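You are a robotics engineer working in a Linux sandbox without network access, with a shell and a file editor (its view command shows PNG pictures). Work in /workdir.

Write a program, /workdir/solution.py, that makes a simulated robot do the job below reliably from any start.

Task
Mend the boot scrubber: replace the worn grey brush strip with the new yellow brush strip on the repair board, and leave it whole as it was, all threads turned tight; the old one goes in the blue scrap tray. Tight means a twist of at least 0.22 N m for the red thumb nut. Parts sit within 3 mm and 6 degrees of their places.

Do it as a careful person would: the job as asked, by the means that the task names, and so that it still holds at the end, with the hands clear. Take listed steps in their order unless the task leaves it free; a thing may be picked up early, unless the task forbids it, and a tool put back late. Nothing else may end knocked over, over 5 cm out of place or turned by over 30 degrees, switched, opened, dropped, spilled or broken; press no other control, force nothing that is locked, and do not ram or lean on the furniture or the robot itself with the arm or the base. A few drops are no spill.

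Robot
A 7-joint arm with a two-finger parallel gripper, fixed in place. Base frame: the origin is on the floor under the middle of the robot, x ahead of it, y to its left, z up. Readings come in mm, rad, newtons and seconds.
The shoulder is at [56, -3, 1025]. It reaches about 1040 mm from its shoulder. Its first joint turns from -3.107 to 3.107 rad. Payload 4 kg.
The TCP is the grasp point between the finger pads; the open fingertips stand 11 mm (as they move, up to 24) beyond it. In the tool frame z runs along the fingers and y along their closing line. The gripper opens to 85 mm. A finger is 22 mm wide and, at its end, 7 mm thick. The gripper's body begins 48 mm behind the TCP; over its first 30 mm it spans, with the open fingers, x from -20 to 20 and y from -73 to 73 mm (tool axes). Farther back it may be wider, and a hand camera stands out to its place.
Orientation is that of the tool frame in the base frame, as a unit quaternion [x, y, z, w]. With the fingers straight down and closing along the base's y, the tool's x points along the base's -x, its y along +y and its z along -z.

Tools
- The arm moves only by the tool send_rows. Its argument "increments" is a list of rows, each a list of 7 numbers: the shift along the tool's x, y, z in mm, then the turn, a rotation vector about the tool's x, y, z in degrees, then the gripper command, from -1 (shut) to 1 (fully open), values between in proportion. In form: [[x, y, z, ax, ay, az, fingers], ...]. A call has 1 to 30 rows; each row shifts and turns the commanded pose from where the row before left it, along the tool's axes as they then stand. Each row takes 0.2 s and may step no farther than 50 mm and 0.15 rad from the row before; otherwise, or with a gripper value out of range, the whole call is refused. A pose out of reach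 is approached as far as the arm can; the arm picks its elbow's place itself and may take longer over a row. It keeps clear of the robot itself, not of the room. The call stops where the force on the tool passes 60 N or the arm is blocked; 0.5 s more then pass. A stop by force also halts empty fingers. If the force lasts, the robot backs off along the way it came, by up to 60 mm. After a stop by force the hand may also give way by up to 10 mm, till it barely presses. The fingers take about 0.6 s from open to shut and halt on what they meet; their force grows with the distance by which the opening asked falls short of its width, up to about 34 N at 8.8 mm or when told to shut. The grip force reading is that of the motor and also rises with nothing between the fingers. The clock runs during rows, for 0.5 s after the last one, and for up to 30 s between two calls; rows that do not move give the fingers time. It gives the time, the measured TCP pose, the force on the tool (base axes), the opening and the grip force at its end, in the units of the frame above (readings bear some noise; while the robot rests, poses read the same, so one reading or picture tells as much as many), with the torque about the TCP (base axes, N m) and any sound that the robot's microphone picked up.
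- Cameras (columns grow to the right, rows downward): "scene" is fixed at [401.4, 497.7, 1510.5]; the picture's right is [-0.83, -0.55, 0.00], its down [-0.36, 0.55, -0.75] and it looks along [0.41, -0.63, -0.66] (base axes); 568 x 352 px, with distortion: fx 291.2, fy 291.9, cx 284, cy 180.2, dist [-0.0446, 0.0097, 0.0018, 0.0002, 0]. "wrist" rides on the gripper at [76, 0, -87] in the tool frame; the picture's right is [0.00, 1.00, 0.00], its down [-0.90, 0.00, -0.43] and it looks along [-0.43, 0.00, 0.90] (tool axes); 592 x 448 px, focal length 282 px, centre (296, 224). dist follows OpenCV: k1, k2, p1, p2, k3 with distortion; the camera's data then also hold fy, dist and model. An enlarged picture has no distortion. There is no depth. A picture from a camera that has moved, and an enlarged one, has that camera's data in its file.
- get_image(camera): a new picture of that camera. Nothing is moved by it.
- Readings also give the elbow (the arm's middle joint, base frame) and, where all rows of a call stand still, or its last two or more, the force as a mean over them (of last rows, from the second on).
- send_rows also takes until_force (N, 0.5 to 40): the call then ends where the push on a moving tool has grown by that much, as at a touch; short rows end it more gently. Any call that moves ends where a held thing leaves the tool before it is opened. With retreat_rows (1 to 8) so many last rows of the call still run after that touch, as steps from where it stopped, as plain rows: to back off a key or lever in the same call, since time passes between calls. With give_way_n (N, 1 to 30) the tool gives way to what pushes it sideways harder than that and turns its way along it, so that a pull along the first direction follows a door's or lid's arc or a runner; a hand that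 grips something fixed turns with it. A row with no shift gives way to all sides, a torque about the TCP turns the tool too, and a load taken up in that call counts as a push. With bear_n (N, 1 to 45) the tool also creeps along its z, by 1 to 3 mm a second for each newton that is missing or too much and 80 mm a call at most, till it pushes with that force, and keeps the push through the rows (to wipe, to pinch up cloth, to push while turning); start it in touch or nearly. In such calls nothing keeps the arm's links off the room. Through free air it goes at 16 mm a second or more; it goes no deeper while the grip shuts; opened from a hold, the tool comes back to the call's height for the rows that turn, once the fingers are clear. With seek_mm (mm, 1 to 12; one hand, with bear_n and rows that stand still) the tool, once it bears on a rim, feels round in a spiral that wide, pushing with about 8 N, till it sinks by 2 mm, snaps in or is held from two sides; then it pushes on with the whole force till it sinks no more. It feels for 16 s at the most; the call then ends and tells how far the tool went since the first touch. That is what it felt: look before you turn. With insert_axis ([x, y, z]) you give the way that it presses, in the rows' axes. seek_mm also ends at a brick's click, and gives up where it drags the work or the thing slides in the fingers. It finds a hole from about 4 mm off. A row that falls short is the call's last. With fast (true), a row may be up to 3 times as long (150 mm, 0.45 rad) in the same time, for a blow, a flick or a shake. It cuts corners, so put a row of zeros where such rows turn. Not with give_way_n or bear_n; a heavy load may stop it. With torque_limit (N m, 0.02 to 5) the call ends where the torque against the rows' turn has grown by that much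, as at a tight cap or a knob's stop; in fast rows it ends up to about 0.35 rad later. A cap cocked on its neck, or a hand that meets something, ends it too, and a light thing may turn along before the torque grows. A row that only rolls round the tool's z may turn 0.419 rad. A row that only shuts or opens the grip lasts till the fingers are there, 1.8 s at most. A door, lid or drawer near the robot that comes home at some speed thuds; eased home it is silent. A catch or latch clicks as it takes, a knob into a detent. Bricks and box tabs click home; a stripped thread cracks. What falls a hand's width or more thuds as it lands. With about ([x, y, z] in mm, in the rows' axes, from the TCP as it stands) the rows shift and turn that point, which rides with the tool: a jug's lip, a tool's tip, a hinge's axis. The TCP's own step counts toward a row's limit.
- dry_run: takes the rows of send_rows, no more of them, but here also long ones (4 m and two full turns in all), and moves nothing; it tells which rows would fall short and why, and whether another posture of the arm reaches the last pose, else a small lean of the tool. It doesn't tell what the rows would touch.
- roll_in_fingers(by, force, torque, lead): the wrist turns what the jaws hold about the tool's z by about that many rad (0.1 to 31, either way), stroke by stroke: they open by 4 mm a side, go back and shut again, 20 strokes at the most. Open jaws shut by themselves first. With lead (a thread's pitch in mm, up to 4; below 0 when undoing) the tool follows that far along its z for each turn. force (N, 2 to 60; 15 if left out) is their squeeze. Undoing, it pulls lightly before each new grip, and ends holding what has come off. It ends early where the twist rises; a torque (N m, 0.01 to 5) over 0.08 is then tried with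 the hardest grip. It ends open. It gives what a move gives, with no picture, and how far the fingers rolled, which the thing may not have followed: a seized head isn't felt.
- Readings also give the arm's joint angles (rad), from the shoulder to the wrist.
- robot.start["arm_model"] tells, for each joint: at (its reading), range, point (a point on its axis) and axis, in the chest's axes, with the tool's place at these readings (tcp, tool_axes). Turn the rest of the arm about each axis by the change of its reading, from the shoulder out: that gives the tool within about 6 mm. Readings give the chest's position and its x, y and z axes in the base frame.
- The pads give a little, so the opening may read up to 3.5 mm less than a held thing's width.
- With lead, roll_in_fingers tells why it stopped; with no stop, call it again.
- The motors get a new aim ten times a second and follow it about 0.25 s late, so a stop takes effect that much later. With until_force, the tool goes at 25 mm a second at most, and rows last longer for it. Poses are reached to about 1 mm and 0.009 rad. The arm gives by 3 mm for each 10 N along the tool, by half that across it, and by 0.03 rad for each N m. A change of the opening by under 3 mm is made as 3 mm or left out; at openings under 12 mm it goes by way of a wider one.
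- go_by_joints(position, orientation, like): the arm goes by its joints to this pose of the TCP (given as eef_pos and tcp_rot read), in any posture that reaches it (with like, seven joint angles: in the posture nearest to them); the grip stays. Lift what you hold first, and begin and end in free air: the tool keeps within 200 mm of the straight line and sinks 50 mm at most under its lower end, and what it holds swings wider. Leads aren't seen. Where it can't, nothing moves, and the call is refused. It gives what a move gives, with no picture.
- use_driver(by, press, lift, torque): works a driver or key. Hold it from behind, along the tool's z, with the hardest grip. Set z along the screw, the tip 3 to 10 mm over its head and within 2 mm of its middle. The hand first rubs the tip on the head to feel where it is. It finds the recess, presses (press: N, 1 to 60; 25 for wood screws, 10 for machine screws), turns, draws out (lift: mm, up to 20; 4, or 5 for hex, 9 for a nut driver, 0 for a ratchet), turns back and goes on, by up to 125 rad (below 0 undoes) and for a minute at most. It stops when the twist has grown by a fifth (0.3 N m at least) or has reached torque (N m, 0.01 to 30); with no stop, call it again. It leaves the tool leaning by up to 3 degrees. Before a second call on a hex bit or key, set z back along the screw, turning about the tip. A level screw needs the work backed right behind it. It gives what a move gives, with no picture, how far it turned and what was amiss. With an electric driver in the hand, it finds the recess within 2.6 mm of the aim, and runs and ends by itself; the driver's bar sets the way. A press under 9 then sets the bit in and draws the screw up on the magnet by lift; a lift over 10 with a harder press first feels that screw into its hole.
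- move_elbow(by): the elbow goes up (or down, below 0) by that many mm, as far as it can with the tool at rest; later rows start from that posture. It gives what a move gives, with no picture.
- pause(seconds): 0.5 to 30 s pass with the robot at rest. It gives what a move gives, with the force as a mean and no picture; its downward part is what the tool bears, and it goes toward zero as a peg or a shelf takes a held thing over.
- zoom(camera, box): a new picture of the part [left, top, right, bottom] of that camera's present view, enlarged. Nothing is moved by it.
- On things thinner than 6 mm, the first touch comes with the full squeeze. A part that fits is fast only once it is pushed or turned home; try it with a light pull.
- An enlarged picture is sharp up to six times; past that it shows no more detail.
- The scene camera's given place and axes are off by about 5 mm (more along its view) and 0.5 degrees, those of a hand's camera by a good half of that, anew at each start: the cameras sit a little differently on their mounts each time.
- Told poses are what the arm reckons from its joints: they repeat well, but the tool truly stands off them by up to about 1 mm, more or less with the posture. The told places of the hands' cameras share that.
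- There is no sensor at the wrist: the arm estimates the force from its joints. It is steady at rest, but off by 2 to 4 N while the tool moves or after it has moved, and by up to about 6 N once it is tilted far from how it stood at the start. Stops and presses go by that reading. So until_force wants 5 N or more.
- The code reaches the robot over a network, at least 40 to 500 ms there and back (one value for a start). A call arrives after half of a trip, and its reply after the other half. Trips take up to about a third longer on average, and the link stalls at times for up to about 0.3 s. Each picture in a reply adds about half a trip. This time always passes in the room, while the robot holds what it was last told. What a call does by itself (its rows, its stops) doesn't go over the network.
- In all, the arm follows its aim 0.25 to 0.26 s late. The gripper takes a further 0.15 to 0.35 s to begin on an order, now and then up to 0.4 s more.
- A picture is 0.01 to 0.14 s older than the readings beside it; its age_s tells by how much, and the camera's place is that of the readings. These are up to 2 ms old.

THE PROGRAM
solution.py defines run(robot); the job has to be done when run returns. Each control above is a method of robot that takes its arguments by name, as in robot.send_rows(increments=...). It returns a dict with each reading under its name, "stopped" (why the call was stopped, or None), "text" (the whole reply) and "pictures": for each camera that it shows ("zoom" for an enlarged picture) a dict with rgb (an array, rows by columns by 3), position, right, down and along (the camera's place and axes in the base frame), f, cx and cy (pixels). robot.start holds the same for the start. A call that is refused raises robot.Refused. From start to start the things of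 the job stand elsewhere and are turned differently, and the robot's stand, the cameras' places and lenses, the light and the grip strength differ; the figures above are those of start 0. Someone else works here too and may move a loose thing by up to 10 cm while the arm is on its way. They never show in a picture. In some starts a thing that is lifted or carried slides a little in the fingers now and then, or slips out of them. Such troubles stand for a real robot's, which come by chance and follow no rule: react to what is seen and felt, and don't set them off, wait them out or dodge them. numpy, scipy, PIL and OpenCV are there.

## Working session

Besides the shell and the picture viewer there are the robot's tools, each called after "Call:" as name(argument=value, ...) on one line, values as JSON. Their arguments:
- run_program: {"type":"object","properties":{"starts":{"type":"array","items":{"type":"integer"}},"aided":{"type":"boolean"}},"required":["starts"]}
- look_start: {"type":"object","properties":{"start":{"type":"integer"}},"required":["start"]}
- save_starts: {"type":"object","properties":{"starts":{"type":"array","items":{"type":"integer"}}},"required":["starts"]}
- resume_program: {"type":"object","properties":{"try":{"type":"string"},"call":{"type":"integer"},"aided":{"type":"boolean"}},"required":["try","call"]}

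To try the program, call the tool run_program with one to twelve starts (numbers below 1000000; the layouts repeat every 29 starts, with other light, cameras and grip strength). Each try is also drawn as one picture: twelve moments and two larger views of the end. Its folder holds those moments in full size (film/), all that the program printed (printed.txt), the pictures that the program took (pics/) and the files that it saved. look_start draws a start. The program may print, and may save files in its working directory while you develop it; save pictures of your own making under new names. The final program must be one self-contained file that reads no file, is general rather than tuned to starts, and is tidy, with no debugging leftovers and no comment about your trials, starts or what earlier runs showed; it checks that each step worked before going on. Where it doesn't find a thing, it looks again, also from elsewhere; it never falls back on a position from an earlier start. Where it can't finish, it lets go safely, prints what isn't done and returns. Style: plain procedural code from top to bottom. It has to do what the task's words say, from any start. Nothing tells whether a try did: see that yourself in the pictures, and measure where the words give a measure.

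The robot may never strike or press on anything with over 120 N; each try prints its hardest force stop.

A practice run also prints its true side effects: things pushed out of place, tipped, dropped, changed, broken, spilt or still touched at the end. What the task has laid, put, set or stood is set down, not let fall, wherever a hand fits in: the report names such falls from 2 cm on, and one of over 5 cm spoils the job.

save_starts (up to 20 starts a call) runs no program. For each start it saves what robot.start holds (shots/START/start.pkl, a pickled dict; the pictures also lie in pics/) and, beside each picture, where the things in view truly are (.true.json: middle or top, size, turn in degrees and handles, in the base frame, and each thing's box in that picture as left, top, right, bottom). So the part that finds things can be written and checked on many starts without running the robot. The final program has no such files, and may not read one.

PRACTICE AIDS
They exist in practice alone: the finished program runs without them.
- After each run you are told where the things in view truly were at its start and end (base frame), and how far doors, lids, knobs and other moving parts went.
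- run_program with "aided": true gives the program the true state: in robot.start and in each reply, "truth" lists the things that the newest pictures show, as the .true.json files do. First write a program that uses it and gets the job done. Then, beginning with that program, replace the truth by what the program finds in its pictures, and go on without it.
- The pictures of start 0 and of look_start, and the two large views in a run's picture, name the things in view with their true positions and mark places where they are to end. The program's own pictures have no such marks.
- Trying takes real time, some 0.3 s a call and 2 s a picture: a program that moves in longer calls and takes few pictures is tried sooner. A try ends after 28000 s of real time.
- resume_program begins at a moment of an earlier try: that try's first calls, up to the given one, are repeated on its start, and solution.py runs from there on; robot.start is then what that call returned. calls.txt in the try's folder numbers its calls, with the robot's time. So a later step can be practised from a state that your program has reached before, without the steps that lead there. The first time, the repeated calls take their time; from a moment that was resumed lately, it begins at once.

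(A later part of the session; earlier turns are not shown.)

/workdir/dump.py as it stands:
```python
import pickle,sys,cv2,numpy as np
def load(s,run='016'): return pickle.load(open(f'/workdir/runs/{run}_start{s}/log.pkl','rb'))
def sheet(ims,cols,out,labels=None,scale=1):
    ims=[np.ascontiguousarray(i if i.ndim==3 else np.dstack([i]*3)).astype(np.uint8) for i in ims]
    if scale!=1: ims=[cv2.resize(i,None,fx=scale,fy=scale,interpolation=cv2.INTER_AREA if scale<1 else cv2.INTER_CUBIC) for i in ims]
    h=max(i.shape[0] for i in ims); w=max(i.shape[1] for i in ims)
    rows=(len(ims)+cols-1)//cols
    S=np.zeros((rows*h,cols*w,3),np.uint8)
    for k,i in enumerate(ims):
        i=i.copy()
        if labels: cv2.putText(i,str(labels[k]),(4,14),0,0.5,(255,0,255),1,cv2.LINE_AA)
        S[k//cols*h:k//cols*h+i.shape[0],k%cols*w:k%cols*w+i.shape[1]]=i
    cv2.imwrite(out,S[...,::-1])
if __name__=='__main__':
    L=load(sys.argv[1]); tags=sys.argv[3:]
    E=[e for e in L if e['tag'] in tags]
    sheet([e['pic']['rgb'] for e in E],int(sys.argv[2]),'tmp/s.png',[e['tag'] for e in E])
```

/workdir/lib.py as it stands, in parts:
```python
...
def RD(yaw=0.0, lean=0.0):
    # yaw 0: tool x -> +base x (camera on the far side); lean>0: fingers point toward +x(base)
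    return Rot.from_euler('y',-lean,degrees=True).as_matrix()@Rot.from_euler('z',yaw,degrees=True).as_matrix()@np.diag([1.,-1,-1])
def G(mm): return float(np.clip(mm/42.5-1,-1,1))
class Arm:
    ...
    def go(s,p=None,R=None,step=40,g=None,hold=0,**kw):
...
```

View /workdir/tmp/s.png

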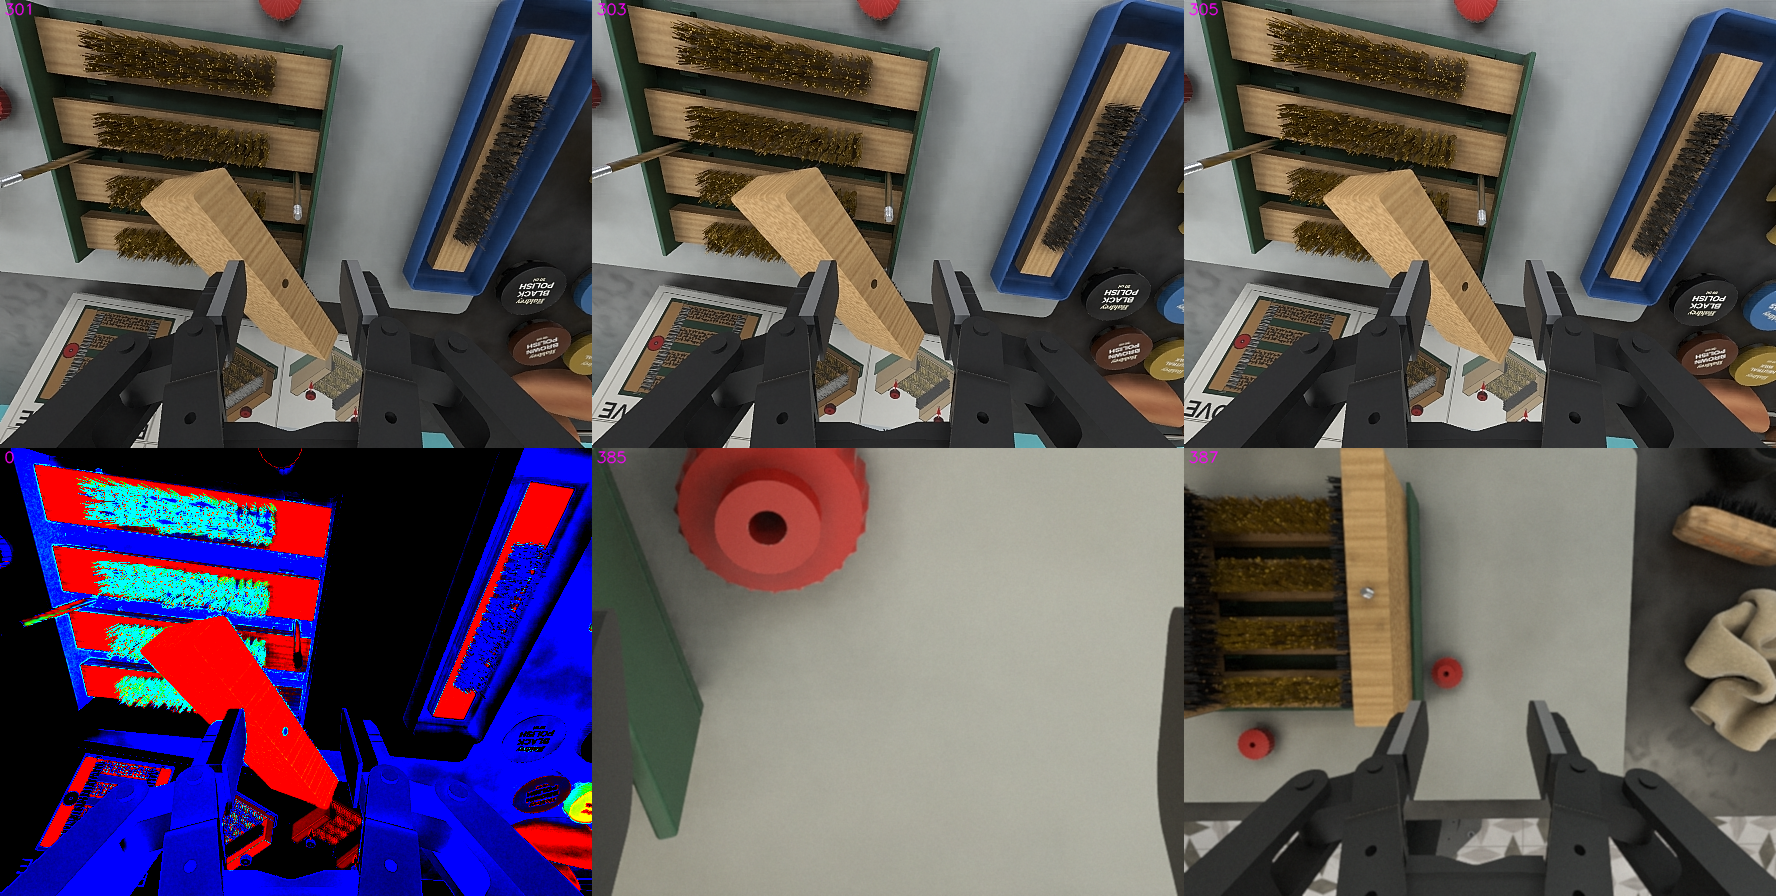

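```bash
cd /workdir && sed -n 378,384p runs/023_start3/calls.txt | cut -c1-150; cat lib.py > solution.py; cat >> solution.py <<'EOF'
def run(robot):
    a=Arm(robot); a.g=G(46)
    def RR(yaw,lean): return Rot.from_euler('ZY',[yaw,-lean],degrees=True).as_matrix()@np.diag([1.,-1,-1])
    a.go((560,0,1050),RD())
    for p,R in (((560,-250,800),RR(0,55)),((560,-250,800),RR(0,-35)),((600,-300,800),RR(60,-35)),((800,-250,800),RR(0,-35)),((560,-250,800),RR(170,-35))):
        rv=Rot.from_matrix(a.R.T@R).as_rotvec(degrees=True)
        r=robot.dry_run(increments=[[*map(float,a.R.T@(np.array(p)-a.p)),*map(float,rv),0.]])
        print({k:v for k,v in r.items() if k!='text'}); print(r['text'])
    a.go((480,250,1150),RR(60,55)); robot.zoom(camera='scene',box=[180,0,568,240])
    a.go((480,250,1150),RR(-30,55)); robot.zoom(camera='scene',box=[180,0,568,240])
    print([(j['range']) for j in robot.start['arm_model']['joints']] if 'arm_model' in robot.start else '')
EOF
```

```text
378 717.0 s zoom
379 719.1 s send_rows
380 722.0 s send_rows
381 723.6 s send_rows
382 724.8 s send_rows
383 725.9 s send_rows
384 728.1 s send_rows
```

Call:
resume_program(try="023_start3", call=381, aided=true)

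```text
start 3: the program crashed; ended at 741 s after 10 calls; force stops 0; side effects: none; picture: runs/024_start3/film.png
truly, at the start (base frame, mm): yellow brush strip middle [569.0, -40.0, 786.0], turned -90.0 degrees; yellow brush strip middle [604.0, 111.0, 778.0], turned -178.0 degrees; yellow brush strip middle [677.0, -40.0, 786.0], turned -90.0 degrees; yellow brush strip middle [731.0, -40.0, 786.0], turned -90.0 degrees; black side brush middle [650.0, 44.0, 821.0], turned -90.0 degrees; black side brush middle [650.0, -125.0, 821.0], turned 90.0 degrees; red thumb nut middle [650.0, 55.0, 865.0], turned -90.0 degrees; red thumb nut middle [650.0, -135.0, 865.0], turned -90.0 degrees; worn grey brush strip middle [623.0, -40.0, 785.0], turned -90.0 degrees; scrap tray top [625.0, 238.0, 763.0], turned -90.0 degrees; blue scrap tray middle [625.0, 238.0, 774.0], turned -90.0 degrees; yellow duster middle [548.0, 429.0, 767.0], its own corners [[456.0, 463.0, 751.0], [459.0, 380.0, 759.0], [640.0, 427.0, 751.0], [559.0, 534.0, 751.0]], 28% lying open
truly, at the end (base frame, mm): yellow brush strip middle [569.0, -41.0, 786.0], turned -90.0 degrees; yellow brush strip middle [622.0, -41.0, 786.0], turned 90.0 degrees; yellow brush strip middle [677.0, -41.0, 786.0], turned -90.0 degrees; yellow brush strip middle [731.0, -41.0, 786.0], turned -90.0 degrees; black side brush middle [650.0, 43.0, 821.0], turned -90.0 degrees; black side brush middle [651.0, -125.0, 821.0], turned 90.0 degrees; red thumb nut middle [508.0, 25.0, 767.0], turned 12.0 degrees; worn grey brush strip middle [625.0, 237.0, 781.0], turned 0.0 degrees; scrap tray top [625.0, 238.0, 763.0], turned -90.0 degrees; blue scrap tray middle [625.0, 238.0, 774.0], turned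 -90.0 degrees; yellow duster middle [548.0, 429.0, 767.0], its own corners [[456.0, 463.0, 751.0], [459.0, 380.0, 759.0], [640.0, 427.0, 751.0], [559.0, 534.0, 751.0]], 28% lying open
: [677.0, -41.0, 786.0], 'size': [220.0, 36.0, 39.0], 'yaw': -90.0, 'tilt': 0, 'foot_top_z': [767.0, 806.0]}, {'name': 'yellow brush strip', 'centre': [731.0, -41.0, 786.0], 'size': [220.0, 36.0, 39.0], 'yaw': -90.0, 'tilt': 0, 'foot_top_z': [767.0, 806.0]}, {'name': 'black side brush', 'centre': [650.0, 43.0, 821.0], 'size': [51.0, 200.0, 72.0], 'yaw': -90.0, 'tilt': 0, 'foot_top_z': [785.0, 857.0]}, {'name': 'black side brush', 'centre': [651.0, -125.0, 821.0], 'size': [51.0, 200.0, 72.0], 'yaw': 90.0, 'tilt': 0, 'foot_top_z': [785.0, 857.0]}, {'name': 'red thumb nut', 'centre': [508.0, 25.0, 767.0], 'size': [34.0, 34.0, 17.0], 'yaw': 12.0, 'tilt': 0, 'foot_top_z': [759.0, 776.0]}, {'name': 'red thumb nut', 'centre': [582.0, -182.0, 767.0], 'size': [34.0, 34.0, 17.0], 'yaw': -15.0, 'tilt': 180, 'foot_top_z': [759.0, 776.0]}, {'name': 'worn grey brush strip', 'centre': [625.0, 237.0, 781.0], 'size': [220.0, 36.0, 37.0], 'yaw': 0.0, 'tilt': 0, 'foot_top_z': [763.0, 800.0]}, {'name': 'scrap tray', 'top': [625.0, 238.0, 763.0], 'size': [79.0, 264.0], 'yaw': -90.0}, {'name': 'boot scrubber frame', 'centre': [650.0, -41.0, 813.0], 'size': [230.0, 216.0, 107.0], 'yaw': -90.0, 'tilt': 0, 'foot_top_z': [759.0, 866.0]}, {'name': 'repair board', 'centre': [625.0, -40.0, 754.0], 'size': [680.0, 380.0, 9.0], 'yaw': -90.0, 'tilt': 0, 'foot_top_z': [750.0, 759.0]}, {'name': 'blue scrap tray', 'centre': [625.0, 238.0, 774.0], 'size': [85.0, 270.0, 30.0], 'yaw': -90.0, 'tilt': 0, 'foot_top_z': [759.0, 789.0]}, {'name': 'boot scrubber leaflet', 'centre': [949.0, -67.0, 883.0], 'size': [420.0, 193.0, 265.0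], 'yaw': -85.0, 'tilt': 0, 'foot_top_z': [750.0, 1015.0]}], 'pictures': {}}
every row is in reach
go [ 480.  250. 1150.] t 730.4 pos [480.5, 250.3, 1149.9] q [0.769, 0.442, 0.402, -0.229] F [-0.9, 1.2, -0.1] T [-0.19, -0.18, -0.55] open 46.5 0.1 []
go [ 480.  250. 1150.] t 740.3 pos [479.1, 250.8, 1150.0] q [0.856, -0.229, 0.448, 0.119] F [0.1, -0.1, 0.9] T [0.06, -0.03, -0.29] open 46.5 0.1 []
Traceback (most recent call last):
  File "solution.py", line 70, in run
    print([(j['range']) for j in robot.start['arm_model']['joints']] if 'arm_model' in robot.start else '')
                                 ~~~~~~~~~~~~~~~~~~~~~~~~^^^^^^^^^^
KeyError: 'joints'
```

```bash
cd /workdir && cut -c1-330 runs/024_start3/printed.txt | grep -v "^go\|^  " | head -14; ls runs/024_start3/pics; python3 - <<'EOF'
import pickle,glob,cv2
d=pickle.load(open(sorted(glob.glob('shots/*/start.pkl'))[0],'rb')); print(d['arm_model'])
from dump import sheet
fs=sorted(glob.glob('runs/024_start3/pics/*zoom*.png'))[-2:]
sheet([cv2.imread(f)[...,::-1] for f in fs],2,'tmp/s.png',[0,1],1)
EOF
```

```text
{'stopped': None, 'every row is in reach': '', 'truth': [{'name': 'yellow brush strip', 'centre': [569.0, -41.0, 786.0], 'size': [220.0, 36.0, 39.0], 'yaw': -90.0, 'tilt': 0, 'foot_top_z': [767.0, 806.0]}, {'name': 'yellow brush strip', 'centre': [622.0, -41.0, 786.0], 'size': [220.0, 36.0, 39.0], 'yaw': 90.0, 'tilt': 0, 'foot_t
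every row is in reach
{'stopped': None, 'every row is in reach': '', 'truth': [{'name': 'yellow brush strip', 'centre': [569.0, -41.0, 786.0], 'size': [220.0, 36.0, 39.0], 'yaw': -90.0, 'tilt': 0, 'foot_top_z': [767.0, 806.0]}, {'name': 'yellow brush strip', 'centre': [622.0, -41.0, 786.0], 'size': [220.0, 36.0, 39.0], 'yaw': 90.0, 'tilt': 0, 'foot_t
every row is in reach
{'stopped': None, 'every row is in reach': '', 'truth': [{'name': 'yellow brush strip', 'centre': [569.0, -41.0, 786.0], 'size': [220.0, 36.0, 39.0], 'yaw': -90.0, 'tilt': 0, 'foot_top_z': [767.0, 806.0]}, {'name': 'yellow brush strip', 'centre': [622.0, -41.0, 786.0], 'size': [220.0, 36.0, 39.0], 'yaw': 90.0, 'tilt': 0, 'foot_t
every row is in reach
{'stopped': None, 'would fall short': 'row 1 (row 1: joint 6 at its end (1 is at the shoulder); short by 231.0 mm and 0.349 rad; no clear posture reaches the last pose from here)', 'truth': [{'name': 'yellow brush strip', 'centre': [569.0, -41.0, 786.0], 'size': [220.0, 36.0, 39.0], 'yaw': -90.0, 'tilt': 0, 'foot_top_z': [767.0,
would fall short: row 1 (row 1: joint 6 at its end (1 is at the shoulder); short by 231.0 mm and 0.349 rad; no clear posture reaches the last pose from here)
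{'stopped': None, 'every row is in reach': '', 'truth': [{'name': 'yellow brush strip', 'centre': [569.0, -41.0, 786.0], 'size': [220.0, 36.0, 39.0], 'yaw': -90.0, 'tilt': 0, 'foot_top_z': [767.0, 806.0]}, {'name': 'yellow brush strip', 'centre': [622.0, -41.0, 786.0], 'size': [220.0, 36.0, 39.0], 'yaw': 90.0, 'tilt': 0, 'foot_t
every row is in reach
Traceback (most recent call last):
KeyError: 'joints'
440_zoom.json
440_zoom.png
442_zoom.json
442_zoom.png
{'at': [-0.87371, 0.22916, -1.51756, 1.47864, 0.22899, 1.64794, 2.51589], 'range': [[-3.05433, 3.05433], [-2.19911, 2.19911], [-3.05433, 3.05433], [0.03491, 2.53073], [-3.05433, 3.05433], [-2.04204, 2.04204], [-3.05433, 3.05433]], 'point': [[60.0, 0.0, -128.4], [55.9, -3.5, 0.0], [81.7, -44.2, 204.9], [108.6, -75.9, 411.2], [273.5, 50.5, 428.8], [359.1, 112.4, 437.0], [359.0, 112.7, 269.6]], 'axis': [[0.0, 0.0, 1.0], [0.7668, 0.6419, 0.0], [-0.1459, 0.1742, -0.9738], [-0.5834, 0.7798, 0.2269], [-0.809, -0.5827, -0.0776], [-0.5845, 0.8114, 0.0006], [0.0, -0.0008, 1.0]], 'slides': [False, False, False, False, False, False, False], 'tcp': [359.0, 112.8, 127.5], 'tool_axes': [[-1.0, 0.0014, 0.0], [0.0014, 1.0, 0.0008], [0.0, 0.0008, -1.0]]}
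```

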